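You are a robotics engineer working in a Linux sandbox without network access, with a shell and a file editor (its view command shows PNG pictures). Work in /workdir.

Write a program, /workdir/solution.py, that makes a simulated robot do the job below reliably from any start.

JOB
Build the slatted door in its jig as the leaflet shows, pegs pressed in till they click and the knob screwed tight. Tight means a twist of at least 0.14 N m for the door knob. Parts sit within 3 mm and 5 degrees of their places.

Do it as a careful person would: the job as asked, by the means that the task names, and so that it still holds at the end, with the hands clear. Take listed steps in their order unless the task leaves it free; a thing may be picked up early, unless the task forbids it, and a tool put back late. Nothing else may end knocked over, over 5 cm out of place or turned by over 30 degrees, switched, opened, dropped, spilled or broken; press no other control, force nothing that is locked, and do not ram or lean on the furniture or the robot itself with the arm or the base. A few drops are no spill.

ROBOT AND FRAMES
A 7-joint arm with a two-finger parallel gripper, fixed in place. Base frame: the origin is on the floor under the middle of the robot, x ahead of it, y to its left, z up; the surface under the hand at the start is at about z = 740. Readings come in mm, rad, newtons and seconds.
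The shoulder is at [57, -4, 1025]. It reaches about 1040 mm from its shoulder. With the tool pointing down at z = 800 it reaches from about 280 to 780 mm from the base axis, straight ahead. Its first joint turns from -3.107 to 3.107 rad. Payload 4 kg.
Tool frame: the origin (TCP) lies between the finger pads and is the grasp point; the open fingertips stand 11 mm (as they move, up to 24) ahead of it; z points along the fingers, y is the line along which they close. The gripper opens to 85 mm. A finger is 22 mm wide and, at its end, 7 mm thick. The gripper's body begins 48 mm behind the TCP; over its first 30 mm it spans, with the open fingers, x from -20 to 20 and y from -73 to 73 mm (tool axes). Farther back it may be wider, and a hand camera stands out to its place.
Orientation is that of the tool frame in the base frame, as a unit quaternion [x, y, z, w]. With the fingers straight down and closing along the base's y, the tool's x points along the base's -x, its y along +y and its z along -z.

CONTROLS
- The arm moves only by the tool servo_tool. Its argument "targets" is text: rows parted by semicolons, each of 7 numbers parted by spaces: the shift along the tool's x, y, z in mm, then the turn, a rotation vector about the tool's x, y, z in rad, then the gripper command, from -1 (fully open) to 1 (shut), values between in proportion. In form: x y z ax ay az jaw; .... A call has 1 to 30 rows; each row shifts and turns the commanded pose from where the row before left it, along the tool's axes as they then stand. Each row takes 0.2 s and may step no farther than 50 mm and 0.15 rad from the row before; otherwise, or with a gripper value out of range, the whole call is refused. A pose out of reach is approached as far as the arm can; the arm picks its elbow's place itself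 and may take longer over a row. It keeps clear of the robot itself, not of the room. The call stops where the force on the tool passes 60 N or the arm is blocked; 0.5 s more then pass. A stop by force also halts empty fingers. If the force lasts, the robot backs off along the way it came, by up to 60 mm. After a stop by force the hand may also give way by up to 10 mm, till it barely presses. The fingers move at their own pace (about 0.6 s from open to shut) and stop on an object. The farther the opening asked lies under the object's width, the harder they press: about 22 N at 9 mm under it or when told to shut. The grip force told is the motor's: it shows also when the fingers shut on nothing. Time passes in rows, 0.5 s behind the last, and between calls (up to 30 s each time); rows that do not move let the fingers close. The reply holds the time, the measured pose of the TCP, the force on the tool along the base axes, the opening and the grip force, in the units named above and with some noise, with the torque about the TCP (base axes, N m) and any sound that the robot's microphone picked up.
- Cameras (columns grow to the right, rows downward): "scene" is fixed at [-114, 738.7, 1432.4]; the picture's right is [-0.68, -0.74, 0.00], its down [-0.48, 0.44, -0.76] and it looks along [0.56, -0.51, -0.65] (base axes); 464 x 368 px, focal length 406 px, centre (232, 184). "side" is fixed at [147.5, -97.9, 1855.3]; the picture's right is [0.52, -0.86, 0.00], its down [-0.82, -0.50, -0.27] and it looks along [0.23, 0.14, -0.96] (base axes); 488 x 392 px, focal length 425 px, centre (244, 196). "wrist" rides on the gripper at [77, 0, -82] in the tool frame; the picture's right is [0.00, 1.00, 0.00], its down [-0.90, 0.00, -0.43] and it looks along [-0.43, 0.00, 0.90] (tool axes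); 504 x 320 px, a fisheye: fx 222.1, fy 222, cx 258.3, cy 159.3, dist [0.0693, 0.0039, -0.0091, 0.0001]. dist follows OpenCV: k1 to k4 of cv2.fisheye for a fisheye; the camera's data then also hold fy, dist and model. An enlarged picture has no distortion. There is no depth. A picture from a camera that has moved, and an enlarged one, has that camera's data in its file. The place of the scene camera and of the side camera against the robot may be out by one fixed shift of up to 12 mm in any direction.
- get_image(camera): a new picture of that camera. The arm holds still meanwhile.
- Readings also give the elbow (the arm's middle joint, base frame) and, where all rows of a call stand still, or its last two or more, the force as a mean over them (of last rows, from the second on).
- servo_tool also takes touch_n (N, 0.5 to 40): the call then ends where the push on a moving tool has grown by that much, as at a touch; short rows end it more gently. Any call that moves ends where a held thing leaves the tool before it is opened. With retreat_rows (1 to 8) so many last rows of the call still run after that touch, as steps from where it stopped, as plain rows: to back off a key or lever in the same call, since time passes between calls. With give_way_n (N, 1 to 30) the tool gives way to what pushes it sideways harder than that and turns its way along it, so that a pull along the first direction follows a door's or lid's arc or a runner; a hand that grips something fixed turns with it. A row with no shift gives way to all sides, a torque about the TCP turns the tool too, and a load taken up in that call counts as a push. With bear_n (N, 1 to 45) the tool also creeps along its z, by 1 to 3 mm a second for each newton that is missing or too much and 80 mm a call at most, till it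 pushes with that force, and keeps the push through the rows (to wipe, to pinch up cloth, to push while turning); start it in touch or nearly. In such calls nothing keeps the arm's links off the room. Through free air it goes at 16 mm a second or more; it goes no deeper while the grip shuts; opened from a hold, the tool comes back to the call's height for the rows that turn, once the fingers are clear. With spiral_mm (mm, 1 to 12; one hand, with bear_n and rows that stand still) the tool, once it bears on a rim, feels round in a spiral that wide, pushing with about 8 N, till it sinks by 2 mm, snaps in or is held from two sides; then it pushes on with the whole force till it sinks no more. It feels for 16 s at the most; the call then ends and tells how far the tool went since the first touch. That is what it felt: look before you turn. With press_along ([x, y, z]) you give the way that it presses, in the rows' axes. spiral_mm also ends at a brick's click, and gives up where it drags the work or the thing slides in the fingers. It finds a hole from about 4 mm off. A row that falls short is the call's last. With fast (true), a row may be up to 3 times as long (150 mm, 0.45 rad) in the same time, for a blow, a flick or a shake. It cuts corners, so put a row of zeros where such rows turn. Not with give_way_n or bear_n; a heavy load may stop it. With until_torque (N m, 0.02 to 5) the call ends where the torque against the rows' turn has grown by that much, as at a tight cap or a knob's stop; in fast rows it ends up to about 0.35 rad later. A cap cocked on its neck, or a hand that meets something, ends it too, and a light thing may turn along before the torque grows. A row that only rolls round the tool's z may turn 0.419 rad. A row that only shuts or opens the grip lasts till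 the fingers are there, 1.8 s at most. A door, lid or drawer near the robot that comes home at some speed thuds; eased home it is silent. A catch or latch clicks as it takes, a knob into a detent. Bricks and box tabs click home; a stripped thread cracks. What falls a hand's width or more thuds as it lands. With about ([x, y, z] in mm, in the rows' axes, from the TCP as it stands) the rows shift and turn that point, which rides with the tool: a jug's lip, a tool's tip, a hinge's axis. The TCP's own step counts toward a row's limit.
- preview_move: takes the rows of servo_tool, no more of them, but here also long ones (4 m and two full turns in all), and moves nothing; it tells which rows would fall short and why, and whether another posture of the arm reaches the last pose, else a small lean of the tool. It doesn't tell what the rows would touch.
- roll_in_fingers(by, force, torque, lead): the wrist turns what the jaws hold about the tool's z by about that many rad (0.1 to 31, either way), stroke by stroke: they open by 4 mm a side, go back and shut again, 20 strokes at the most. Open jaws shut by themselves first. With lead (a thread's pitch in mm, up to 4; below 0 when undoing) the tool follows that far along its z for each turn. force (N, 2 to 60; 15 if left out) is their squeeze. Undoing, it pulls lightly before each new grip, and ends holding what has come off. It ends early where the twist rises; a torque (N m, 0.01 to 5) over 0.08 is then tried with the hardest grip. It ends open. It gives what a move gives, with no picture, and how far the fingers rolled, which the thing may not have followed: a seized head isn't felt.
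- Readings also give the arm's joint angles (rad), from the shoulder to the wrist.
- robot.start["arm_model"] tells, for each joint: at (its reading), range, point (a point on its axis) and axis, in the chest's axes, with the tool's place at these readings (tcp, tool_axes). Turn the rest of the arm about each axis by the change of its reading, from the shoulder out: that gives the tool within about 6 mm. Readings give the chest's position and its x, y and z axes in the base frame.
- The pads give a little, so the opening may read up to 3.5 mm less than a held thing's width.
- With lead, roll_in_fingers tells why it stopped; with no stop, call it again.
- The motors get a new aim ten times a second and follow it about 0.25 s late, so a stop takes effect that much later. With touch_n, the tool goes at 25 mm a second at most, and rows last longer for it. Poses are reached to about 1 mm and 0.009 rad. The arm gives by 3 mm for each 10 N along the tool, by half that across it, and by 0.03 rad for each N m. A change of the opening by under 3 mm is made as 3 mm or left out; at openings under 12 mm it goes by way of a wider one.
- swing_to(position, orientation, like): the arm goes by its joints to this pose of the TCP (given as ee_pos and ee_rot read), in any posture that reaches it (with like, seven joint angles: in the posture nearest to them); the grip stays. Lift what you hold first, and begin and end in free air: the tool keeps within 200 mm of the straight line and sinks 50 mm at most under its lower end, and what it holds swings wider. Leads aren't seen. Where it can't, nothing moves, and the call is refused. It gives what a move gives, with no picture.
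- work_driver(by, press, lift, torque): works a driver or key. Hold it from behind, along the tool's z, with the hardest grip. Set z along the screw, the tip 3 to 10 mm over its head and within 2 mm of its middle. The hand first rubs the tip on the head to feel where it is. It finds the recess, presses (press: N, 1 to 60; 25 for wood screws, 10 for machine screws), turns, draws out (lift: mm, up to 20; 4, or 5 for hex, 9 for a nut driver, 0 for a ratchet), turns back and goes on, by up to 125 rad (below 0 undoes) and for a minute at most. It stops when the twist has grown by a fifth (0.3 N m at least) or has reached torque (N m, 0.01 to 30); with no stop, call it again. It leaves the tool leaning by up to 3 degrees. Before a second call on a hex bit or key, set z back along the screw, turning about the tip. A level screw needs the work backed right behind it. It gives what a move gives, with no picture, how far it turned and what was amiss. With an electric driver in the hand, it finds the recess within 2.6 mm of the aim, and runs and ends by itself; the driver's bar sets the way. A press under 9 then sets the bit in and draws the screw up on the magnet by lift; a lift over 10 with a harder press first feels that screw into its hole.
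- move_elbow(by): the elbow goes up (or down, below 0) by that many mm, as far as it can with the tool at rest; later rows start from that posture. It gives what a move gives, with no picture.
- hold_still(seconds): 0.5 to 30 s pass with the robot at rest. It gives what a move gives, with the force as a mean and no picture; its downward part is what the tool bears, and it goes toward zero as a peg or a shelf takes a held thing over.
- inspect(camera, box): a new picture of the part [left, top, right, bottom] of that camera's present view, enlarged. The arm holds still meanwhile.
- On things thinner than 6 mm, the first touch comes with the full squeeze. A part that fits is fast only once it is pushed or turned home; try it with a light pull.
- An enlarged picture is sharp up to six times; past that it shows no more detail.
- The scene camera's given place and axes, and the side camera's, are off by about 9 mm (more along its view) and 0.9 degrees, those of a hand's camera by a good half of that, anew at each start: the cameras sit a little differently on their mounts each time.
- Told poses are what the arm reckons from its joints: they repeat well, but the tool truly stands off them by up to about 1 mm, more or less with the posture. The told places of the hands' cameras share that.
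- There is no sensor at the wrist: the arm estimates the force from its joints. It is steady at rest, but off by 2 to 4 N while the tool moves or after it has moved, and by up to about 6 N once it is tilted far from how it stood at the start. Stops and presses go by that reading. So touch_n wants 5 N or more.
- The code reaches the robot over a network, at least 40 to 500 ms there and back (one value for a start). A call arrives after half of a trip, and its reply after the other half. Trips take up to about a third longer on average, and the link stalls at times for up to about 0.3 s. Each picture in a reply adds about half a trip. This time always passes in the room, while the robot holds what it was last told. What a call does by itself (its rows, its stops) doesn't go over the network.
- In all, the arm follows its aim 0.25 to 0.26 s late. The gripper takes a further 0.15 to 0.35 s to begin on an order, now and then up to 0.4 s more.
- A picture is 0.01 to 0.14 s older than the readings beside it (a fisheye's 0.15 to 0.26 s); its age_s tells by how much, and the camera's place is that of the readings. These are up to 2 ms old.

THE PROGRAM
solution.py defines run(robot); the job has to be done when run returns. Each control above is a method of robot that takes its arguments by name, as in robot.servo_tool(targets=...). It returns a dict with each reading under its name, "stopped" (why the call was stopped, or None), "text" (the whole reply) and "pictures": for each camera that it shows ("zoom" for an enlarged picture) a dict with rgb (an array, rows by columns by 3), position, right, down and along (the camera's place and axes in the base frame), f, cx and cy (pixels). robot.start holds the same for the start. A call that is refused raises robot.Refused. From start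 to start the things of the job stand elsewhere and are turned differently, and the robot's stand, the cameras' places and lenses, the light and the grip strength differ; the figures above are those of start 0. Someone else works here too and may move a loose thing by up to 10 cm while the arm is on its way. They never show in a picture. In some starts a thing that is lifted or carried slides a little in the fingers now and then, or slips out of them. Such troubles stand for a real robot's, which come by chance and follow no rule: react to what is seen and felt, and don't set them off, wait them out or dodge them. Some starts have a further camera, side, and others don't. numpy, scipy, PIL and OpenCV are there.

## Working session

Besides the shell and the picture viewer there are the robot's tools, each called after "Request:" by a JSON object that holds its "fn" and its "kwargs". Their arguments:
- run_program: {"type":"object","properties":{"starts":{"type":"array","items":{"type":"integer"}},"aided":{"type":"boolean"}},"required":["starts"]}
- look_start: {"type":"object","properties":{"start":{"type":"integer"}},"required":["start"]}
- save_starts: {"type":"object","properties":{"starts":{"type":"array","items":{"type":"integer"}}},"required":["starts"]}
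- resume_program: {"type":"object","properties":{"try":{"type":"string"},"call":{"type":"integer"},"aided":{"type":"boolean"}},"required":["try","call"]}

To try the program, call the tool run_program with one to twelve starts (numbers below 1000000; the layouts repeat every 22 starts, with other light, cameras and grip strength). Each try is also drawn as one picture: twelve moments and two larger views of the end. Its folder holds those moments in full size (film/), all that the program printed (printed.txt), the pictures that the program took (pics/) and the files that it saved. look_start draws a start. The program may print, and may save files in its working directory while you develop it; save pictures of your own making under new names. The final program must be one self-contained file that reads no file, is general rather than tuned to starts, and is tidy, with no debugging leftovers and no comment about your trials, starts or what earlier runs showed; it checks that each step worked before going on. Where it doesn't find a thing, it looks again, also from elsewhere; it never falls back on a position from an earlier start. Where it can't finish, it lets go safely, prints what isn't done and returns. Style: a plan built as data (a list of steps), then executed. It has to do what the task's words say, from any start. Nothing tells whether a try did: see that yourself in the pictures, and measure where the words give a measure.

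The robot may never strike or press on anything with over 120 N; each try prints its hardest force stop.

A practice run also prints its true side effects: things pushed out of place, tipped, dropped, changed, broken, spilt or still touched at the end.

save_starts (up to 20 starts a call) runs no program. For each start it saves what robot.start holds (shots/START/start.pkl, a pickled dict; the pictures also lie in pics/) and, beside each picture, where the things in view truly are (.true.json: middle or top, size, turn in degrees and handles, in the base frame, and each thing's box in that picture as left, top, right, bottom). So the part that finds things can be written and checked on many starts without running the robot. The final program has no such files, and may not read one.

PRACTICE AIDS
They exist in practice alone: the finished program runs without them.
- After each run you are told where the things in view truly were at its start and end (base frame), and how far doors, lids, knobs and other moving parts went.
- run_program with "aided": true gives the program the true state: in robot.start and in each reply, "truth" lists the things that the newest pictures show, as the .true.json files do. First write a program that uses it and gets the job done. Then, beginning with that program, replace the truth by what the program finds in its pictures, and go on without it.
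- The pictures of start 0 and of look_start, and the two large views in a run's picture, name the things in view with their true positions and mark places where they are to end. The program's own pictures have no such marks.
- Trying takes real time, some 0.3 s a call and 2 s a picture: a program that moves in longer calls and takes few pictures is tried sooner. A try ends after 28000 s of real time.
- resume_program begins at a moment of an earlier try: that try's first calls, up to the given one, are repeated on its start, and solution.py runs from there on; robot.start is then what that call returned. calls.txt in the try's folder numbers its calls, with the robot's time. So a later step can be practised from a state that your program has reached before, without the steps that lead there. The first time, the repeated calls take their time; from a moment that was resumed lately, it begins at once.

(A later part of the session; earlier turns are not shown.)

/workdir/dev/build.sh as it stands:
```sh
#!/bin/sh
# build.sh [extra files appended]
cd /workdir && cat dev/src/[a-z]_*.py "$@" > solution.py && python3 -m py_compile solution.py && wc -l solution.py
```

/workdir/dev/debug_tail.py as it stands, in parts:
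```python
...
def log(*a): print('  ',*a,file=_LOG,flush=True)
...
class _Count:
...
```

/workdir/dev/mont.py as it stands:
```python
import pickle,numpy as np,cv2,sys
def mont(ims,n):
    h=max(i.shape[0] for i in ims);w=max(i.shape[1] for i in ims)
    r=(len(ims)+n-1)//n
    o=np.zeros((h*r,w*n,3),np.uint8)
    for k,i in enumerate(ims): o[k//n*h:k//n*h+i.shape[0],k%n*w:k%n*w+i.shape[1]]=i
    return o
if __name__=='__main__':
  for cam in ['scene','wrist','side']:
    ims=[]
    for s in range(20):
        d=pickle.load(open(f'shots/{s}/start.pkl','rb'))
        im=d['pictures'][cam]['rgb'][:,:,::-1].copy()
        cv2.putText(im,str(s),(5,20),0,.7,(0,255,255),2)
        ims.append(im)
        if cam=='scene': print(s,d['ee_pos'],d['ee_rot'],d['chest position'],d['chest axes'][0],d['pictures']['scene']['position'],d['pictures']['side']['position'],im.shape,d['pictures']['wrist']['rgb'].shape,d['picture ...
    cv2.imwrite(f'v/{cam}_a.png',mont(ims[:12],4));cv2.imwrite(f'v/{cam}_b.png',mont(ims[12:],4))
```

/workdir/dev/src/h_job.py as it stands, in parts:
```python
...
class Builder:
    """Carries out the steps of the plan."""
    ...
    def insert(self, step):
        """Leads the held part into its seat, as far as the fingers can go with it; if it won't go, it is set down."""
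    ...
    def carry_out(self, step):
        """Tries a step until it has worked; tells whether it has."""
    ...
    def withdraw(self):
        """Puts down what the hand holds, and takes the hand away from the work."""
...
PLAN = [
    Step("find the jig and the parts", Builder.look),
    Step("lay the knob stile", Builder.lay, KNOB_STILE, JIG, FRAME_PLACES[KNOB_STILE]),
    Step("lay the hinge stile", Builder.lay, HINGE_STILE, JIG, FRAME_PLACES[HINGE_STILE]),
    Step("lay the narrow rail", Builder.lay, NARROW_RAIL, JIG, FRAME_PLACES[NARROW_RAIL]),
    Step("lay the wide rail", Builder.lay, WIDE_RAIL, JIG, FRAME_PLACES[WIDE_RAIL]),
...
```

Request:
{"fn": "run_program", "kwargs": {"starts": [64,65,66,67,68,69,70,71,72,73,74,75]}}

```text
start 64: the program ran to its end; ended at 1280 s after 470 calls; force stops 0; side effects: none; picture: runs/033_start64/film.png
truly, at the start (base frame, mm): knob stile middle [231.0, 435.0, 760.0], turned 49.0 degrees; hinge stile middle [223.0, 563.0, 760.0], turned 46.0 degrees; narrow door rail middle [116.0, 585.0, 755.0], turned -43.0 degrees; wide door rail middle [66.0, 630.0, 755.0], turned -45.0 degrees; door slat middle [634.0, 253.0, 762.0], turned 163.0 degrees; door slat middle [666.0, 237.0, 762.0], turned -135.0 degrees; door slat middle [697.0, 222.0, 762.0], turned -135.0 degrees; door slat middle [728.0, 206.0, 762.0], turned -135.0 degrees; door slat middle [760.0, 191.0, 762.0], turned -135.0 degrees; door slat middle [791.0, 175.0, 762.0], turned -135.0 degrees; door slat middle [823.0, 160.0, 762.0], turned -135.0 degrees; cover strip middle [485.0, 61.0, 745.0], turned -34.0 degrees; cover strip middle [617.0, 77.0, 745.0], turned -35.0 degrees; walnut peg middle [44.0, 713.0, 747.0],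 turned 23.0 degrees; walnut peg middle [59.0, 812.0, 748.0], turned -89.0 degrees; walnut peg middle [450.0, 545.0, 747.0], turned -147.0 degrees
truly, at the end (base frame, mm): knob stile middle [354.0, 277.0, 772.0], turned -45.0 degrees; hinge stile middle [479.0, 402.0, 771.0], turned -45.0 degrees; narrow door rail middle [330.0, 424.0, 767.0], turned -45.0 degrees; wide door rail middle [498.0, 256.0, 767.0], turned -45.0 degrees; door slat middle [357.0, 397.0, 769.0], turned 135.0 degrees; door slat middle [375.0, 378.0, 769.0], turned 135.0 degrees; door slat middle [394.0, 360.0, 769.0], turned 135.0 degrees; door slat middle [412.0, 341.0, 769.0], turned 135.0 degrees; door slat middle [431.0, 323.0, 769.0], turned 135.0 degrees; door slat middle [449.0, 305.0, 769.0], turned 135.0 degrees; door slat middle [467.0, 286.0, 769.0], turned 135.0 degrees; cover strip middle [467.0, 396.0, 787.0], turned -45.0 degrees; cover strip middle [358.0, 287.0, 787.0], turned -45.0 degrees; walnut peg middle [392.0, 485.0, 774.0], turned -176.0 degrees; walnut peg middle [559.0, 318.0, 774.0], turned -69.0 degrees; walnut peg middle [268.0, 362.0, 774.0], turned 178.0 degrees
put in slat 7: the part did not go in as it was held
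The door is built.

start 65: the program ran to its end; ended at 1084 s after 451 calls; force stops 0; side effects: none; picture: runs/033_start65/film.png
truly, at the start (base frame, mm): knob stile middle [441.0, 71.0, 761.0], turned 5.0 degrees; hinge stile middle [460.0, 153.0, 760.0], turned -2.0 degrees; narrow door rail middle [433.0, 222.0, 755.0], turned -90.0 degrees; wide door rail middle [445.0, 294.0, 755.0], turned 92.0 degrees; door slat middle [505.0, -367.0, 762.0], turned 180.0 degrees; door slat middle [503.0, -402.0, 762.0], turned 180.0 degrees; door slat middle [502.0, -437.0, 762.0], turned 180.0 degrees; door slat middle [500.0, -472.0, 762.0], turned 180.0 degrees; door slat middle [498.0, -507.0, 762.0], turned 180.0 degrees; door slat middle [497.0, -542.0, 762.0], turned 180.0 degrees; door slat middle [495.0, -577.0, 762.0], turned 180.0 degrees; cover strip middle [380.0, -483.0, 745.0], turned -92.0 degrees; cover strip middle [312.0, -402.0, 745.0], turned 81.0 degrees; walnut peg middle [841.0, 273.0, 748.0], turned 13.0 degrees; walnut peg middle [761.0, 57.0, 747.0], turned 44.0 degrees; walnut peg middle [692.0, 64.0, 747.0], turned 47.0 degrees
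truly, at the end (base frame, mm): knob stile middle [396.0, -155.0, 772.0], turned -90.0 degrees; hinge stile middle [573.0, -155.0, 771.0], turned -90.0 degrees; narrow door rail middle [483.0, -34.0, 767.0], turned -90.0 degrees; wide door rail middle [483.0, -271.0, 767.0], turned 90.0 degrees; door slat middle [483.0, -72.0, 769.0], turned 90.0 degrees; door slat middle [483.0, -98.0, 769.0], turned 90.0 degrees; door slat middle [483.0, -124.0, 769.0], turned 90.0 degrees; door slat middle [483.0, -150.0, 769.0], turned 90.0 degrees; door slat middle [483.0, -176.0, 769.0], turned 90.0 degrees; door slat middle [483.0, -202.0, 769.0], turned 90.0 degrees; door slat middle [483.0, -228.0, 769.0], turned 90.0 degrees; cover strip middle [406.0, -150.0, 787.0], turned -90.0 degrees; cover strip middle [560.0, -150.0, 787.0], turned 90.0 degrees; walnut peg middle [396.0, -271.0, 774.0], turned -54.0 degrees; walnut peg middle [570.0, -34.0, 774.0], turned -108.0 degrees; walnut peg middle [570.0, -271.0, 774.0], turned -112.0 degrees
The door is built.

start 66: the program ran to its end; ended at 1277 s after 459 calls; force stops 0; side effects: none; picture: runs/033_start66/film.png
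truly, at the start (base frame, mm): knob stile middle [430.0, 265.0, 761.0], turned -3.0 degrees; hinge stile middle [410.0, 340.0, 760.0], turned -2.0 degrees; narrow door rail middle [359.0, 413.0, 755.0], turned -91.0 degrees; wide door rail middle [374.0, 535.0, 755.0], turned -118.0 degrees; door slat middle [630.0, -135.0, 762.0], turned -92.0 degrees; door slat middle [630.0, -170.0, 762.0], turned -92.0 degrees; door slat middle [631.0, -205.0, 762.0], turned -89.0 degrees; door slat middle [632.0, -240.0, 762.0], turned -89.0 degrees; door slat middle [632.0, -275.0, 762.0], turned -89.0 degrees; door slat middle [633.0, -310.0, 762.0], turned -89.0 degrees; door slat middle [633.0, -345.0, 762.0], turned -90.0 degrees; cover strip middle [335.0, -232.0, 745.0], turned -86.0 degrees; cover strip middle [407.0, -256.0, 745.0], turned -84.0 degrees; walnut peg middle [706.0, 504.0, 747.0], turned 60.0 degrees; walnut peg middle [683.0, 550.0, 747.0], turned -8.0 degrees; walnut peg middle [648.0, 373.0, 747.0], turned -135.0 degrees
truly, at the end (base frame, mm): knob stile middle [346.0, 45.0, 772.0], turned -90.0 degrees; hinge stile middle [523.0, 45.0, 772.0], turned -90.0 degrees; narrow door rail middle [433.0, 166.0, 767.0], turned 90.0 degrees; wide door rail middle [433.0, -71.0, 767.0], turned -90.0 degrees; door slat middle [433.0, 128.0, 769.0], turned 90.0 degrees; door slat middle [433.0, 102.0, 769.0], turned 90.0 degrees; door slat middle [434.0, 76.0, 769.0], turned 90.0 degrees; door slat middle [433.0, 50.0, 769.0], turned 90.0 degrees; door slat middle [433.0, 24.0, 769.0], turned 90.0 degrees; door slat middle [433.0, -2.0, 769.0], turned 90.0 degrees; door slat middle [433.0, -28.0, 769.0], turned 90.0 degrees; cover strip middle [510.0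, 50.0, 787.0], turned 90.0 degrees; cover strip middle [356.0, 51.0, 787.0], turned 90.0 degrees; walnut peg middle [346.0, 166.0, 774.0], turned 12.0 degrees; walnut peg middle [346.0, -71.0, 774.0], turned 117.0 degrees; walnut peg middle [520.0, -71.0, 774.0], turned -142.0 degrees
The door is built.

start 67: the program ran to its end; ended at 1339 s after 487 calls; force stops 0; side effects: none; picture: runs/033_start67/film.png
truly, at the start (base frame, mm): knob stile middle [437.0, 93.0, 760.0], turned 178.0 degrees; hinge stile middle [411.0, 203.0, 760.0], turned 0.0 degrees; narrow door rail middle [362.0, 292.0, 755.0], turned -102.0 degrees; wide door rail middle [381.0, 409.0, 755.0], turned -79.0 degrees; door slat middle [497.0, -341.0, 762.0], turned -141.0 degrees; door slat middle [505.0, -375.0, 762.0], turned -141.0 degrees; door slat middle [512.0, -409.0, 762.0], turned -138.0 degrees; door slat middle [520.0, -444.0, 762.0], turned -138.0 degrees; door slat middle [528.0, -478.0, 762.0], turned -138.0 degrees; door slat middle [536.0, -512.0, 762.0], turned -138.0 degrees; door slat middle [543.0, -546.0, 762.0], turned -140.0 degrees; cover strip middle [360.0, -400.0, 745.0], turned -110.0 degrees; cover strip middle [260.0, -349.0, 745.0], turned 73.0 degrees; walnut peg middle [594.0, 186.0, 747.0], turned 136.0 degrees; walnut peg middle [593.0, 221.0, 747.0], turned 135.0 degrees; walnut peg middle [652.0, 389.0, 747.0], turned 157.0 degrees
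truly, at the end (base frame, mm): knob stile middle [346.0, -105.0, 772.0], turned -90.0 degrees; hinge stile middle [523.0, -105.0, 771.0], turned -90.0 degrees; narrow door rail middle [433.0, 16.0, 767.0], turned -90.0 degrees; wide door rail middle [433.0, -221.0, 767.0], turned -90.0 degrees; door slat middle [433.0, -22.0, 769.0], turned 90.0 degrees; door slat middle [433.0, -48.0, 769.0], turned 90.0 degrees; door slat middle [434.0, -74.0, 769.0], turned 90.0 degrees; door slat middle [434.0, -100.0, 769.0], turned 90.0 degrees; door slat middle [433.0, -126.0, 769.0], turned 90.0 degrees; door slat middle [434.0, -152.0, 769.0], turned 90.0 degrees; door slat middle [434.0, -178.0, 769.0], turned -90.0 degrees; cover strip middle [356.0, -100.0, 787.0], turned -90.0 degrees; cover strip middle [510.0, -99.0, 787.0], turned -90.0 degrees; walnut peg middle [520.0, -221.0, 774.0], turned -147.0 degrees; walnut peg middle [346.0, -221.0, 774.0], turned 0.0 degrees; walnut peg middle [520.0, 16.0, 774.0], turned -48.0 degrees
press in peg 1: the arm stopped short (stopped in row 15: the held thing left the tool; the commanded pose is now the measured one)
press in peg 2: the part has shifted out of reach
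put in slat 7: the arm stopped short (stopped in row 7: the held thing left the tool; the commanded pose is now the measured one)
The door is built.

start 68: the program ran to its end; ended at 1051 s after 402 calls; force stops 0; side effects: none; picture: runs/033_start68/film.png
truly, at the start (base frame, mm): knob stile middle [461.0, 115.0, 761.0], turned -3.0 degrees; hinge stile middle [457.0, 206.0, 759.0], turned -179.0 degrees; narrow door rail middle [423.0, 279.0, 755.0], turned -91.0 degrees; wide door rail middle [432.0, 376.0, 755.0], turned 74.0 degrees; door slat middle [577.0, -346.0, 762.0], turned -140.0 degrees; door slat middle [588.0, -379.0, 762.0], turned -140.0 degrees; door slat middle [598.0, -413.0, 762.0], turned -140.0 degrees; door slat middle [608.0, -446.0, 762.0], turned -140.0 degrees; door slat middle [619.0, -479.0, 762.0], turned -140.0 degrees; door slat middle [629.0, -513.0, 762.0], turned -140.0 degrees; door slat middle [639.0, -546.0, 762.0], turned -140.0 degrees; cover strip middle [381.0, -440.0, 745.0], turned -83.0 degrees; cover strip middle [443.0, -430.0, 745.0], turned -83.0 degrees; walnut peg middle [796.0, 214.0, 747.0], turned 26.0 degrees; walnut peg middle [681.0, 3.0, 747.0], turned -112.0 degrees; walnut peg middle [724.0, 84.0, 747.0], turned 125.0 degrees
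truly, at the end (base frame, mm): knob stile middle [396.0, -105.0, 772.0], turned -90.0 degrees; hinge stile middle [573.0, -104.0, 772.0], turned -90.0 degrees; narrow door rail middle [483.0, 16.0, 767.0], turned -90.0 degrees; wide door rail middle [483.0, -221.0, 767.0], turned 90.0 degrees; door slat middle [483.0, -22.0, 769.0], turned 90.0 degrees; door slat middle [483.0, -48.0, 769.0], turned 90.0 degrees; door slat middle [483.0, -74.0, 769.0], turned 90.0 degrees; door slat middle [483.0, -100.0, 769.0], turned 90.0 degrees; door slat middle [484.0, -126.0, 769.0], turned 90.0 degrees; door slat middle [483.0, -152.0, 769.0], turned 90.0 degrees; door slat middle [483.0, -178.0, 769.0], turned 90.0 degrees; cover strip middle [560.0, -100.0, 787.0], turned 90.0 degrees; cover strip middle [406.0, -100.0, 787.0], turned 90.0 degrees; walnut peg middle [570.0, -220.0, 774.0], turned 100.0 degrees; walnut peg middle [396.0, 16.0, 774.0], turned -10.0 degrees; walnut peg middle [396.0, -221.0, 774.0], turned -99.0 degrees
The door is built.

start 69: the program ran to its end; ended at 382 s after 186 calls; force stops 0; side effects: none; picture: runs/033_start69/film.png
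truly, at the start (base frame, mm): knob stile middle [490.0, 175.0, 761.0], turned -4.0 degrees; hinge stile middle [473.0, 251.0, 760.0], turned 0.0 degrees; narrow door rail middle [424.0, 322.0, 755.0], turned -88.0 degrees; wide door rail middle [480.0, 483.0, 755.0], turned 111.0 degrees; door slat middle [610.0, -297.0, 762.0], turned -158.0 degrees; door slat middle [610.0, -332.0, 762.0], turned -158.0 degrees; door slat middle [611.0, -367.0, 762.0], turned -157.0 degrees; door slat middle [611.0, -402.0, 762.0], turned -157.0 degrees; door slat middle [612.0, -437.0, 762.0], turned -157.0 degrees; door slat middle [612.0, -472.0, 762.0], turned -157.0 degrees; door slat middle [613.0, -507.0, 762.0], turned -157.0 degrees; cover strip middle [335.0, -480.0, 745.0], turned 108.0 degrees; cover strip middle [308.0, -265.0, 745.0], turned -96.0 degrees; walnut peg middle [747.0, 372.0, 747.0], turned -2.0 degrees; walnut peg middle [667.0, 294.0, 747.0], turned 69.0 degrees; walnut peg middle [648.0, 458.0, 747.0], turned 31.0 degrees
truly, at the end (base frame, mm): knob stile middle [396.0, -55.0, 773.0], turned -90.0 degrees; hinge stile middle [573.0, -55.0, 772.0], turned -90.0 degrees; narrow door rail middle [484.0, 66.0, 767.0], turned -90.0 degrees; wide door rail middle [483.0, -171.0, 767.0], turned 90.0 degrees; door slat middle [610.0, -297.0, 762.0], turned -158.0 degrees; door slat middle [610.0, -332.0, 762.0], turned -158.0 degrees; door slat middle [611.0, -367.0, 762.0], turned -157.0 degrees; door slat middle [611.0, -402.0, 762.0], turned -157.0 degrees; door slat middle [612.0, -437.0, 762.0], turned -157.0 degrees; door slat middle [612.0, -472.0, 762.0], turned -157.0 degrees; door slat middle [613.0, -507.0, 762.0], turned -157.0 degrees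; cover strip middle [335.0, -480.0, 745.0], turned 108.0 degrees; cover strip middle [308.0, -265.0, 745.0], turned -96.0 degrees; walnut peg middle [570.0, -171.0, 774.0], turned -62.0 degrees; walnut peg middle [397.0, 66.0, 774.0], turned -42.0 degrees; walnut peg middle [570.0, 66.0, 774.0], turned -71.0 degrees
press in peg 4: no such part can be reached
press in peg 4: no such part can be reached
press in peg 4: no such part can be reached
press in peg 4: no such part can be reached
press in peg 4: no such part can be reached
press in peg 4: no such part can be reached
press in peg 4: no such part can be reached
press in peg 4: no such part can be reached
Not done: press in peg 4; take the frame as one piece; put in slat 1; put in slat 2; put in slat 3; put in slat 4; put in slat 5; put in slat 6; put in slat 7; pin on the hinge side's cover strip; pin on the knob side's cover strip; screw on the knob

start 70: the program ran to its end; ended at 1120 s after 437 calls; force stops 0; side effects: none; picture: runs/033_start70/film.png
truly, at the start (base frame, mm): knob stile middle [548.0, 123.0, 761.0], turned -3.0 degrees; hinge stile middle [473.0, 201.0, 760.0], turned 0.0 degrees; narrow door rail middle [409.0, 298.0, 755.0], turned -88.0 degrees; wide door rail middle [438.0, 377.0, 755.0], turned -87.0 degrees; door slat middle [552.0, -315.0, 762.0], turned -158.0 degrees; door slat middle [555.0, -350.0, 762.0], turned -158.0 degrees; door slat middle [557.0, -385.0, 762.0], turned -157.0 degrees; door slat middle [560.0, -420.0, 762.0], turned -157.0 degrees; door slat middle [563.0, -455.0, 762.0], turned -157.0 degrees; door slat middle [565.0, -490.0, 762.0], turned -157.0 degrees; door slat middle [568.0, -525.0, 762.0], turned -157.0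 degrees; cover strip middle [582.0, -614.0, 745.0], turned 5.0 degrees; cover strip middle [440.0, -449.0, 745.0], turned 93.0 degrees; walnut peg middle [586.0, 451.0, 747.0], turned 131.0 degrees; walnut peg middle [623.0, 421.0, 747.0], turned 147.0 degrees; walnut peg middle [786.0, 279.0, 747.0], turned -94.0 degrees
truly, at the end (base frame, mm): knob stile middle [396.0, -104.0, 772.0], turned -90.0 degrees; hinge stile middle [573.0, -104.0, 772.0], turned -90.0 degrees; narrow door rail middle [483.0, 16.0, 767.0], turned -90.0 degrees; wide door rail middle [483.0, -220.0, 767.0], turned 90.0 degrees; door slat middle [483.0, -22.0, 769.0], turned 90.0 degrees; door slat middle [483.0, -48.0, 769.0], turned 90.0 degrees; door slat middle [483.0, -74.0, 769.0], turned 90.0 degrees; door slat middle [484.0, -100.0, 769.0], turned 90.0 degrees; door slat middle [483.0, -126.0, 769.0], turned 90.0 degrees; door slat middle [483.0, -152.0, 769.0], turned 90.0 degrees; door slat middle [484.0, -178.0, 769.0], turned 90.0 degrees; cover strip middle [406.0, -99.0, 787.0], turned 90.0 degrees; cover strip middle [560.0, -99.0, 787.0], turned -90.0 degrees; walnut peg middle [396.0, 17.0, 774.0], turned 13.0 degrees; walnut peg middle [570.0, 17.0, 774.0], turned -53.0 degrees; walnut peg middle [570.0, -220.0, 774.0], turned -94.0 degrees
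The door is built.

start 71: the program ran to its end; ended at 1263 s after 482 calls; force stops 0; side effects: none; picture: runs/033_start71/film.png
truly, at the start (base frame, mm): knob stile middle [473.0, 222.0, 761.0], turned 0.0 degrees; hinge stile middle [527.0, 291.0, 760.0], turned -2.0 degrees; narrow door rail middle [418.0, 372.0, 755.0], turned -86.0 degrees; wide door rail middle [401.0, 466.0, 755.0], turned 82.0 degrees; door slat middle [506.0, -260.0, 762.0], turned -180.0 degrees; door slat middle [514.0, -294.0, 762.0], turned -180.0 degrees; door slat middle [522.0, -328.0, 762.0], turned -180.0 degrees; door slat middle [530.0, -362.0, 762.0], turned -180.0 degrees; door slat middle [538.0, -396.0, 762.0], turned -180.0 degrees; door slat middle [546.0, -430.0, 762.0], turned -180.0 degrees; door slat middle [554.0, -464.0, 762.0], turned -180.0 degrees; cover strip middle [310.0, -70.0, 745.0], turned 75.0 degrees; cover strip middle [335.0, -350.0, 745.0], turned 100.0 degrees; walnut peg middle [488.0, 173.0, 747.0], turned 62.0 degrees; walnut peg middle [768.0, 337.0, 747.0], turned 26.0 degrees; walnut peg middle [713.0, 533.0, 747.0], turned 148.0 degrees
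truly, at the end (base frame, mm): knob stile middle [396.0, -4.0, 772.0], turned -90.0 degrees; hinge stile middle [573.0, -5.0, 772.0], turned -90.0 degrees; narrow door rail middle [483.0, 116.0, 767.0], turned -90.0 degrees; wide door rail middle [483.0, -121.0, 767.0], turned -90.0 degrees; door slat middle [483.0, 78.0, 769.0], turned 90.0 degrees; door slat middle [483.0, 52.0, 769.0], turned 90.0 degrees; door slat middle [483.0, 26.0, 769.0], turned 90.0 degrees; door slat middle [483.0, 0.0, 769.0], turned 90.0 degrees; door slat middle [483.0, -26.0, 769.0], turned 90.0 degrees; door slat middle [483.0, -52.0, 769.0], turned 90.0 degrees; door slat middle [483.0, -78.0, 769.0], turned 90.0 degrees; cover strip middle [560.0, 1.0, 787.0], turned -90.0 degrees; cover strip middle [406.0, 1.0, 787.0], turned 90.0 degrees; walnut peg middle [570.0, -121.0, 774.0], turned -83.0 degrees; walnut peg middle [396.0, 117.0, 774.0], turned 11.0 degrees; walnut peg middle [396.0, -120.0, 774.0], turned -70.0 degrees
press in peg 3: the fingers met something
put in slat 5: the part did not go in as it was held
The door is built.

start 72: the program ran to its end; ended at 1073 s after 430 calls; force stops 0; side effects: none; picture: runs/033_start72/film.png
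truly, at the start (base frame, mm): knob stile middle [403.0, 231.0, 761.0], turned -2.0 degrees; hinge stile middle [423.0, 301.0, 760.0], turned 0.0 degrees; narrow door rail middle [376.0, 363.0, 755.0], turned -91.0 degrees; wide door rail middle [460.0, 555.0, 755.0], turned -89.0 degrees; door slat middle [529.0, -208.0, 762.0], turned -180.0 degrees; door slat middle [525.0, -243.0, 762.0], turned -180.0 degrees; door slat middle [521.0, -278.0, 762.0], turned -180.0 degrees; door slat middle [517.0, -313.0, 762.0], turned -180.0 degrees; door slat middle [513.0, -347.0, 762.0], turned -180.0 degrees; door slat middle [509.0, -382.0, 762.0], turned -180.0 degrees; door slat middle [505.0, -417.0, 762.0], turned -180.0 degrees; cover strip middle [331.0, -289.0, 745.0], turned -105.0 degrees; cover strip middle [532.0, -486.0, 745.0], turned 180.0 degrees; walnut peg middle [428.0, 463.0, 747.0], turned 149.0 degrees; walnut peg middle [662.0, 389.0, 747.0], turned -96.0 degrees; walnut peg middle [313.0, 512.0, 747.0], turned -105.0 degrees
truly, at the end (base frame, mm): knob stile middle [346.0, -5.0, 772.0], turned -90.0 degrees; hinge stile middle [523.0, -4.0, 772.0], turned -90.0 degrees; narrow door rail middle [433.0, 116.0, 767.0], turned -90.0 degrees; wide door rail middle [433.0, -121.0, 767.0], turned 90.0 degrees; door slat middle [433.0, 78.0, 769.0], turned 90.0 degrees; door slat middle [433.0, 52.0, 769.0], turned 90.0 degrees; door slat middle [433.0, 26.0, 769.0], turned 90.0 degrees; door slat middle [433.0, 0.0, 769.0], turned 90.0 degrees; door slat middle [434.0, -26.0, 769.0], turned 90.0 degrees; door slat middle [433.0, -52.0, 769.0], turned 90.0 degrees; door slat middle [434.0, -78.0, 769.0], turned 90.0 degrees; cover strip middle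 [510.0, 1.0, 787.0], turned -90.0 degrees; cover strip middle [356.0, 0.0, 787.0], turned -90.0 degrees; walnut peg middle [520.0, 117.0, 774.0], turned -79.0 degrees; walnut peg middle [347.0, -121.0, 774.0], turned 6.0 degrees; walnut peg middle [346.0, 116.0, 774.0], turned -11.0 degrees
The door is built.

start 73: the program ran to its end; ended at 1120 s after 413 calls; force stops 0; side effects: none; picture: runs/033_start73/film.png
truly, at the start (base frame, mm): knob stile middle [577.0, 259.0, 761.0], turned 0.0 degrees; hinge stile middle [526.0, 329.0, 760.0], turned -1.0 degrees; narrow door rail middle [527.0, 397.0, 755.0], turned -88.0 degrees; wide door rail middle [519.0, 496.0, 755.0], turned -84.0 degrees; door slat middle [722.0, -168.0, 762.0], turned -76.0 degrees; door slat middle [711.0, -201.0, 762.0], turned -76.0 degrees; door slat middle [701.0, -235.0, 762.0], turned -76.0 degrees; door slat middle [691.0, -268.0, 762.0], turned -76.0 degrees; door slat middle [680.0, -302.0, 762.0], turned -76.0 degrees; door slat middle [670.0, -335.0, 762.0], turned -76.0 degrees; door slat middle [660.0, -369.0, 762.0], turned -73.0 degrees; cover strip middle [634.0, -488.0, 745.0], turned 5.0 degrees; cover strip middle [502.0, -251.0, 745.0], turned -116.0 degrees; walnut peg middle [627.0, 612.0, 747.0], turned 76.0 degrees; walnut peg middle [743.0, 195.0, 748.0], turned 3.0 degrees; walnut peg middle [809.0, 425.0, 747.0], turned 36.0 degrees
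truly, at the end (base frame, mm): knob stile middle [496.0, 45.0, 772.0], turned -90.0 degrees; hinge stile middle [673.0, 45.0, 771.0], turned -90.0 degrees; narrow door rail middle [583.0, 166.0, 767.0], turned -90.0 degrees; wide door rail middle [583.0, -71.0, 767.0], turned 90.0 degrees; door slat middle [583.0, 50.0, 769.0], turned 90.0 degrees; door slat middle [583.0, 102.0, 769.0], turned 90.0 degrees; door slat middle [583.0, 128.0, 769.0], turned 90.0 degrees; door slat middle [583.0, 76.0, 769.0], turned 90.0 degrees; door slat middle [583.0, 24.0, 769.0], turned 90.0 degrees; door slat middle [583.0, -2.0, 769.0], turned 90.0 degrees; door slat middle [583.0, -28.0, 769.0], turned 90.0 degrees; cover strip middle [506.0, 50.0, 787.0], turned -90.0 degrees; cover strip middle [660.0, 50.0, 787.0], turned 90.0 degrees; walnut peg middle [496.0, 166.0, 774.0], turned -49.0 degrees; walnut peg middle [670.0, -71.0, 774.0], turned 109.0 degrees; walnut peg middle [670.0, 166.0, 774.0], turned -78.0 degrees
The door is built.

start 74: the program ran to its end; ended at 1131 s after 425 calls; force stops 0; side effects: none; picture: runs/033_start74/film.png
truly, at the start (base frame, mm): knob stile middle [611.0, 215.0, 760.0], turned -1.0 degrees; hinge stile middle [470.0, 292.0, 760.0], turned 0.0 degrees; narrow door rail middle [446.0, 380.0, 755.0], turned -90.0 degrees; wide door rail middle [412.0, 526.0, 755.0], turned 63.0 degrees; door slat middle [544.0, -225.0, 762.0], turned -158.0 degrees; door slat middle [549.0, -259.0, 762.0], turned -158.0 degrees; door slat middle [554.0, -294.0, 762.0], turned -157.0 degrees; door slat middle [560.0, -328.0, 762.0], turned -157.0 degrees; door slat middle [565.0, -363.0, 762.0], turned -157.0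 degrees; door slat middle [570.0, -398.0, 762.0], turned -157.0 degrees; door slat middle [576.0, -432.0, 762.0], turned -157.0 degrees; cover strip middle [320.0, -208.0, 745.0], turned -89.0 degrees; cover strip middle [398.0, -318.0, 745.0], turned -107.0 degrees; walnut peg middle [699.0, 301.0, 747.0], turned 142.0 degrees; walnut peg middle [640.0, 321.0, 747.0], turned 170.0 degrees; walnut peg middle [625.0, 560.0, 747.0], turned 113.0 degrees
truly, at the end (base frame, mm): knob stile middle [396.0, -5.0, 772.0], turned -90.0 degrees; hinge stile middle [573.0, -4.0, 772.0], turned -90.0 degrees; narrow door rail middle [483.0, 116.0, 767.0], turned 90.0 degrees; wide door rail middle [483.0, -121.0, 767.0], turned 90.0 degrees; door slat middle [483.0, 78.0, 769.0], turned 90.0 degrees; door slat middle [483.0, 52.0, 769.0], turned 90.0 degrees; door slat middle [483.0, 26.0, 769.0], turned 90.0 degrees; door slat middle [483.0, 0.0, 769.0], turned 90.0 degrees; door slat middle [483.0, -26.0, 769.0], turned 90.0 degrees; door slat middle [483.0, -52.0, 769.0], turned 90.0 degrees; door slat middle [483.0, -78.0, 769.0], turned 90.0 degrees; cover strip middle [560.0, 0.0, 787.0], turned -90.0 degrees; cover strip middle [406.0, 0.0, 787.0], turned 90.0 degrees; walnut peg middle [397.0, -121.0, 774.0], turned -80.0 degrees; walnut peg middle [396.0, 116.0, 774.0], turned -18.0 degrees; walnut peg middle [570.0, 117.0, 774.0], turned -108.0 degrees
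The door is built.

start 75: the program ran to its end; ended at 1215 s after 443 calls; force stops 0; side effects: none; picture: runs/033_start75/film.png
truly, at the start (base frame, mm): knob stile middle [483.0, 282.0, 761.0], turned 0.0 degrees; hinge stile middle [462.0, 354.0, 760.0], turned 4.0 degrees; narrow door rail middle [413.0, 430.0, 755.0], turned -86.0 degrees; wide door rail middle [375.0, 573.0, 755.0], turned 139.0 degrees; door slat middle [555.0, -191.0, 762.0], turned -158.0 degrees; door slat middle [566.0, -225.0, 762.0], turned -158.0 degrees; door slat middle [576.0, -258.0, 762.0], turned -156.0 degrees; door slat middle [586.0, -291.0, 762.0], turned -156.0 degrees; door slat middle [597.0, -325.0, 762.0], turned -156.0 degrees; door slat middle [607.0, -358.0, 762.0], turned -156.0 degrees; door slat middle [617.0, -392.0, 762.0], turned -156.0 degrees; cover strip middle [297.0, 5.0, 745.0], turned -83.0 degrees; cover strip middle [394.0, -286.0, 745.0], turned -83.0 degrees; walnut peg middle [619.0, 598.0, 747.0], turned 174.0 degrees; walnut peg middle [684.0, 293.0, 747.0], turned 39.0 degrees; walnut peg middle [495.0, 226.0, 747.0], turned -155.0 degrees
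truly, at the end (base frame, mm): knob stile middle [396.0, 45.0, 773.0], turned -90.0 degrees; hinge stile middle [573.0, 45.0, 772.0], turned -90.0 degrees; narrow door rail middle [483.0, 166.0, 767.0], turned -90.0 degrees; wide door rail middle [483.0, -71.0, 767.0], turned 90.0 degrees; door slat middle [483.0, 128.0, 769.0], turned 90.0 degrees; door slat middle [483.0, 102.0, 769.0], turned 90.0 degrees; door slat middle [483.0, 76.0, 769.0], turned 90.0 degrees; door slat middle [483.0, 50.0, 769.0], turned 90.0 degrees; door slat middle [483.0, 24.0, 769.0], turned 90.0 degrees; door slat middle [483.0, -2.0, 769.0], turned 90.0 degrees; door slat middle [483.0, -28.0, 769.0], turned 90.0 degrees; cover strip middle [560.0, 49.0, 787.0], turned -90.0 degrees; cover strip middle [406.0, 50.0, 787.0], turned 90.0 degrees; walnut peg middle [396.0, -71.0, 774.0], turned -65.0 degrees; walnut peg middle [396.0, 166.0, 774.0], turned -11.0 degrees; walnut peg middle [570.0, 166.0, 774.0], turned 157.0 degrees
The door is built.
```

View /workdir/runs/033_start69/film.png

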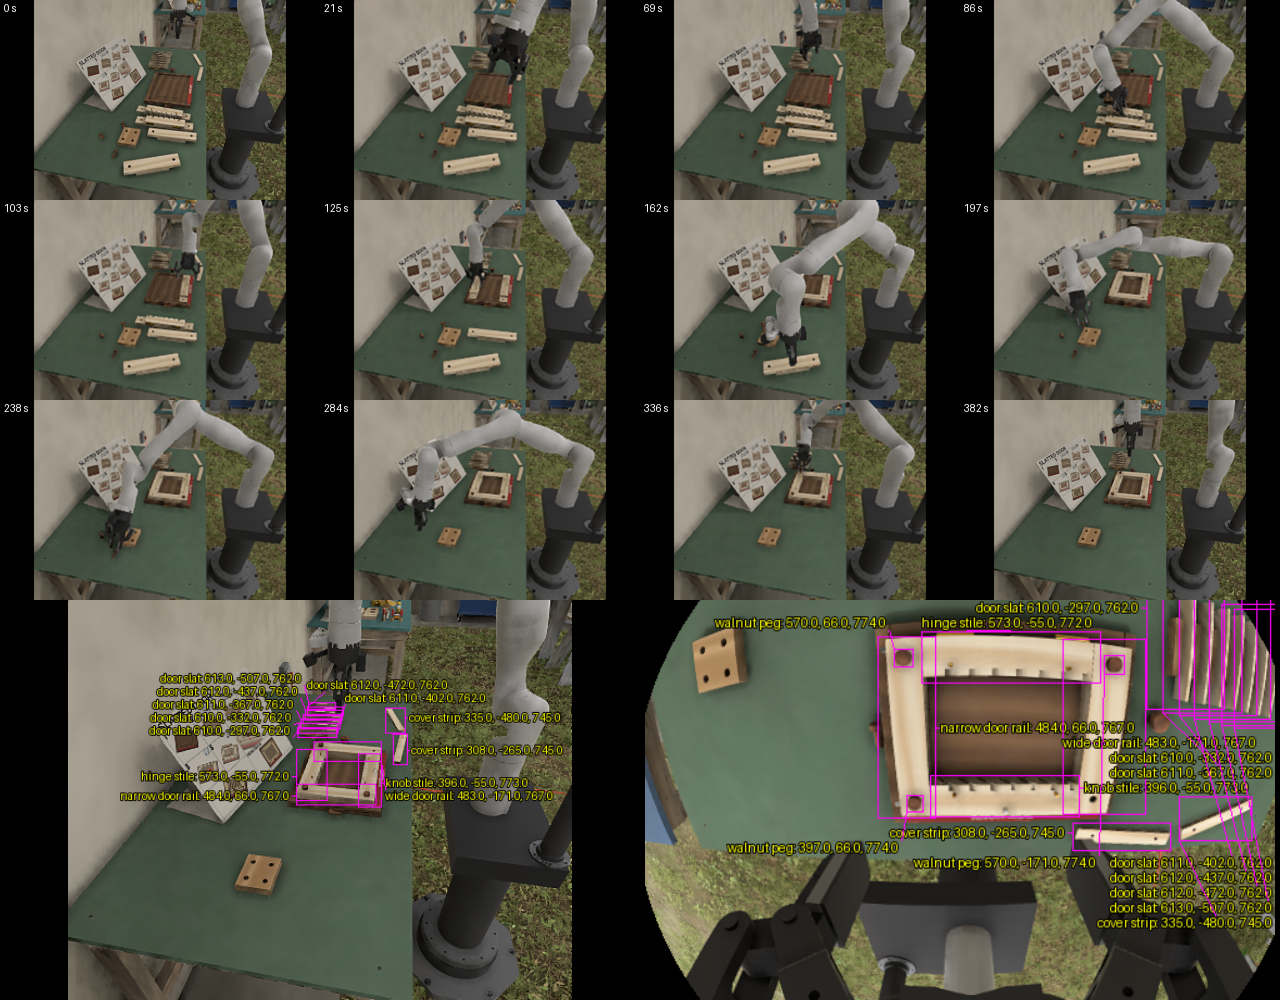

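```bash
cd /workdir && ls runs | grep -E "start(3|25|47)$"; for r in 027_start47 032_start3; do grep "found PEG\|found BLOCK" runs/$r/log.txt; done; grep -A12 "STEP 8" runs/027_start47/log.txt | cut -c1-170; tail -15 runs/033_start69/calls.txt; ls runs/033_start69/pics | grep png | tr '\n' ' '
```

```text
018_start3
020_start3
024_start25
027_start47
032_start3
   found BLOCK 0.97 612.48 358.71 739.57 t 0.5 -0.8 y -90.18
   found PEG 0.97 646.85 445.32 749.33 t 985.7 0.0 y 80.71
   found PEG 0.96 740.00 379.11 749.39 t 985.7 0.0 y -50.85
   found PEG 0.90 671.79 283.37 749.36 t 985.7 -0.0 y 117.71
   found PEG 0.72 487.21 114.51 749.33 t 985.7 0.0 y 178.69
   found BLOCK 0.96 611.75 357.91 739.40 t 1.0 -0.5 y -89.85
   found PEG 0.97 645.76 445.54 749.38 t 985.7 0.0 y 80.61
   found PEG 0.93 671.08 283.94 749.39 t 985.7 -0.0 y 118.03
   found PEG 0.92 738.69 379.69 749.49 t 985.7 0.0 y -49.88
   found PEG 0.62 487.15 115.49 749.32 t 985.7 0.0 y 179.73
   STEP 8 press in peg 4 call 189 t 418.4 real 681
   spot PEG 50 0.95/84 [0.1 -0.4 1.1 | -0 -0 0]
   choice 6.6 [37.15  7.    0.  ] stance [776.67   0.5  767.35   0.06  -0.31   3.33] q [ 0.47  1.19  0.    0.77 -0.09  0.87  0.26]
   gripped 37.1 err [-0.1 0.1 0.5 | 1 -2 2] [0.  3.2 0.9]
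   stage [354.72 320.01 747.47] 8.416088176461237
   stage [354.72 320.01 747.47] 7.113897260015499
   stage [354.72 320.01 747.47] 7.953234776135821
   stage [354.72 320.01 747.47] 6.458893673875597
   stage [354.72 320.01 747.47] None
   stage [490.57 174.79 747.47] 5.977124021214743
   stage [354.72 320.01 747.47] 7.8688755043504495
   stage [354.72 320.01 747.47] 7.13779691603912
   stage [403.14 248.45 747.47] 8.434392751646026
172 354.3 s servo_tool
173 356.2 s servo_tool
174 358.3 s servo_tool
175 359.5 s servo_tool
176 361.6 s servo_tool
177 363.0 s servo_tool
178 365.1 s servo_tool
179 366.3 s servo_tool
180 368.4 s servo_tool
181 369.8 s servo_tool
182 372.0 s servo_tool
183 373.3 s servo_tool
184 375.5 s servo_tool
185 376.9 s servo_tool
186 381.6 s servo_tool
000_scene.png 000_side.png 000_wrist.png 005_zoom.png 007_zoom.png 010_zoom.png 012_zoom.png 015_zoom.png 017_zoom.png 023_zoom.png 030_zoom.png 033_zoom.png 041_zoom.png 045_zoom.png 050_zoom.png 052_zoom.png 060_zoom.png 064_zoom.png 068_zoom.png 071_zoom.png 078_zoom.png 082_zoom.png 086_zoom.png 089_zoom.png 096_zoom.png 099_zoom.png 104_zoom.png 106_zoom.png 114_zoom.png 115_zoom.png 119_zoom.png 123_zoom.png 125_zoom.png 132_zoom.png 140_zoom.png 141_zoom.png 145_zoom.png 149_zoom.png 152_zoom.png 157_zoom.png 169_zoom.png 173_zoom.png 177_zoom.png 181_zoom.png 188_zoom.png 189_zoom.png 193_zoom.png 197_zoom.png 199_zoom.png 
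```

```bash
cd /workdir && grep -A22 "STEP [567]" runs/027_start47/log.txt | grep "STEP\|choice\|spot\|shove\|gripped" | cut -c1-170; for r in 024_start25 020_start3; do echo $r; grep -A22 "STEP [5678]" runs/$r/log.txt | grep "STEP\|choice\|spot\|shove\|gripped" | cut -c1-150; done
python3 - <<'E'
import sys,cv2
sys.path.insert(0,'dev')
from mont import mont
ims=[]
for n in (17,23,104,106,125,199):
    im=cv2.resize(cv2.imread(f'runs/033_start69/pics/{n:03d}_zoom.png'),(520,520),interpolation=cv2.INTER_AREA);cv2.putText(im,str(n),(4,18),0,.6,(0,255,255),2);ims.append(im)
cv2.imwrite('v/m.png',mont(ims,3))
E
```

```text
   STEP 5 press in peg 1 call 104 t 248.8 real 458
   spot PEG 28 0.99/84 [0.2 0.2 0.0 | 5 -0 1]
   choice 10.5 [17.6  7.  12. ] stance [675.5    0.42 768.16   0.64   0.04   4.78] q [ 0.16  1.37  0.    0.5  -0.6   1.52  2.01]
   gripped 17.6 err [0.2 0.3 0.2 | -2 -1 2] [-0.1  1.3  1.2]
   STEP 6 press in peg 2 call 125 t 291.6 real 513
   spot PEG 34 0.99/88 [0.3 -0.4 0.1 | -8 -0 -1]
   choice 11.3 [17.6  7.  12. ] stance [730.64   0.64 767.09   0.55  -0.58   3.91] q [ 0.38  1.11  0.    1.28 -1.25  0.7   2.02]
   gripped 17.6 err [-0.3 0.0 0.1 | -4 -4 -0] [-0.8  2.7  1.7]
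   STEP 7 press in peg 3 call 148 t 335.2 real 575
   spot PEG 40 0.94/51 [0.1 -0.2 0.8 | 10 -0 2]
   choice 5.6 [37.15  7.    0.  ] stance [435.53   0.28 765.2    0.    -0.     1.29] q [ 0.28  0.71  0.    1.89 -0.    0.54 -1.85]
   gripped 36.7 err [0.6 -0.0 0.6 | -3 -0 -0] [-1.4  0.6 -0.4]
   spot PEG 44 0.96/54 [-0.3 0.7 1.0 | 2 -6 -0]
   choice 11.3 [17.6  7.  12. ] stance [450.33   0.79 766.99   0.56   0.57   2.36] q [ 0.54  1.18  0.    1.1  -0.37  1.59 -0.39]
   gripped 17.9 err [0.2 0.2 0.1 | -0 -1 3] [1.  0.3 1.1]
024_start25
020_start3
   STEP 5 press in peg 1 call 82 t 194.8 real 303
   spot PEG 24 0.99/82 [0.0 -0.1 0.8 | -4 -0 -1]
   choice 10.5 [17.6  7.  12. ] stance [674.59   0.42 768.16   0.64   0.05   4.78] q [ 0.16  1.37  0.    0.51 -0.6   1.52  2.01]
   gripped 17.6 err [0.3 0.3 -0.2 | -4 -5 -2] [-0.4  0.2 -0.2]
   STEP 6 press in peg 2 call 106 t 239.6 real 371
   spot PEG 31 0.98/85 [0.2 0.6 0.1 | 3 -0 0]
   choice 11.3 [17.6  7.  12. ] stance [729.34   0.64 766.72   0.55  -0.58   3.91] q [ 0.38  1.11  0.    1.29 -1.26  0.7   2.02]
   gripped 17.6 err [-0.1 0.1 -0.3 | 5 -1 1] [-2.  -1.6  0.5]
   STEP 7 press in peg 3 call 132 t 287.2 real 433
   spot PEG 38 0.97/49 [0.3 0.4 -0.4 | 4 -0 1]
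   choice 5.6 [37.15  7.    0.  ] stance [433.38   0.28 764.89   0.    -0.     1.29] q [ 0.28  0.71  0.    1.9  -0.    0.53 -1.85]
   gripped 37.2 err [-0.1 0.1 0.3 | 1 -1 -4] [ 0.3 -0.9  0.3]
   spot PEG 42 0.98/48 [0.8 0.5 2.6 | -3 -8 -0]
   choice 11.2 [17.6  7.  12. ] stance [451.41   0.79 769.02   0.56   0.57   2.37] q [ 0.55  1.18  0.    1.09 -0.37  1.6  -0.39]
   gripped 18.0 err [-0.1 -0.1 0.0 | 4 1 0] [1.2 0.9 0.2]
   STEP 8 press in peg 4 call 175 t 369.3 real 547
   spot PEG 49 0.91/83 [0.2 0.1 0.3 | -11 -0 -2]
   choice 6.6 [37.15  7.    0.  ] stance [775.74   0.5  767.42   0.06  -0.31   3.33] q [ 0.47  1.19  0.    0.78 -0.09  0.86  0.26]
   gripped 36.8 err [0.4 0.4 -0.2 | -2 -1 -4] [-1.5  0.8  0.6]
```

View /workdir/v/m.png

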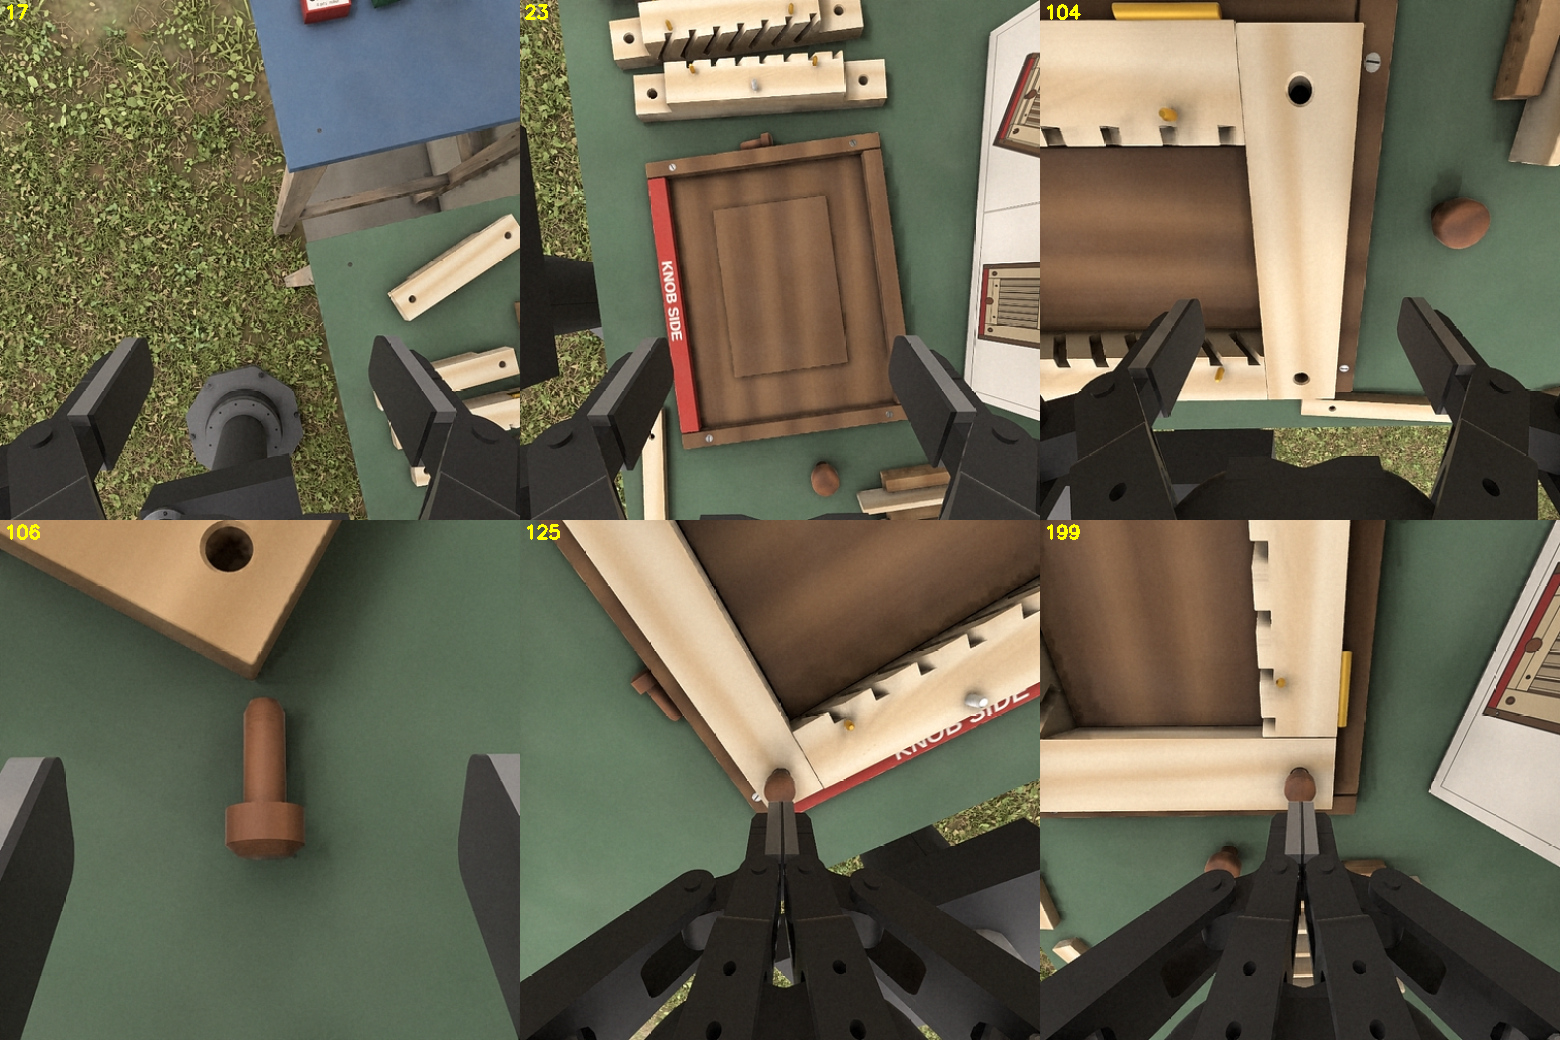

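```bash
cd /workdir && cat > dev/t_short.py <<'E'
def run(robot):
    cv2.setNumThreads(1)
    robot=_Count(robot);b=Builder(robot)
    for step in PLAN[:9]:
        if not b.carry_out(step): break
    b.withdraw();log('END')
E
dev/build.sh dev/debug_tail.py dev/t_short.py
```

```text
1962 solution.py
```

Request:
{"fn": "run_program", "kwargs": {"starts": [69]}}

```text
start 69: the program ran to its end; ended at 446 s after 221 calls; force stops 0; side effects: none; picture: runs/034_start69/film.png
truly, at the start (base frame, mm): knob stile middle [490.0, 175.0, 761.0], turned -4.0 degrees; hinge stile middle [473.0, 251.0, 760.0], turned 0.0 degrees; narrow door rail middle [424.0, 322.0, 755.0], turned -88.0 degrees; wide door rail middle [480.0, 483.0, 755.0], turned 111.0 degrees; door slat middle [610.0, -297.0, 762.0], turned -158.0 degrees; door slat middle [610.0, -332.0, 762.0], turned -158.0 degrees; door slat middle [611.0, -367.0, 762.0], turned -157.0 degrees; door slat middle [611.0, -402.0, 762.0], turned -157.0 degrees; door slat middle [612.0, -437.0, 762.0], turned -157.0 degrees; door slat middle [612.0, -472.0, 762.0], turned -157.0 degrees; door slat middle [613.0, -507.0, 762.0], turned -157.0 degrees; cover strip middle [335.0, -480.0, 745.0], turned 108.0 degrees; cover strip middle [308.0, -265.0, 745.0], turned -96.0 degrees; walnut peg middle [747.0, 372.0, 747.0], turned -2.0 degrees; walnut peg middle [667.0, 294.0, 747.0], turned 69.0 degrees; walnut peg middle [648.0, 458.0, 747.0], turned 31.0 degrees
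truly, at the end (base frame, mm): knob stile middle [396.0, -55.0, 773.0], turned -90.0 degrees; hinge stile middle [573.0, -55.0, 772.0], turned -90.0 degrees; narrow door rail middle [483.0, 66.0, 767.0], turned -90.0 degrees; wide door rail middle [484.0, -171.0, 767.0], turned 90.0 degrees; door slat middle [610.0, -297.0, 762.0], turned -158.0 degrees; door slat middle [610.0, -332.0, 762.0], turned -158.0 degrees; door slat middle [611.0, -367.0, 762.0], turned -157.0 degrees; door slat middle [611.0, -402.0, 762.0], turned -157.0 degrees; door slat middle [612.0, -437.0, 762.0], turned -157.0 degrees; door slat middle [612.0, -472.0, 762.0], turned -157.0 degrees; door slat middle [613.0, -507.0, 762.0], turned -157.0 degrees; cover strip middle [335.0, -480.0, 745.0], turned 108.0 degrees; cover strip middle [308.0, -265.0, 745.0], turned -96.0 degrees; walnut peg middle [396.0, -171.0, 774.0], turned -83.0 degrees; walnut peg middle [396.0, 66.0, 774.0], turned -42.0 degrees; walnut peg middle [570.0, 66.0, 774.0], turned -71.0 degrees
```

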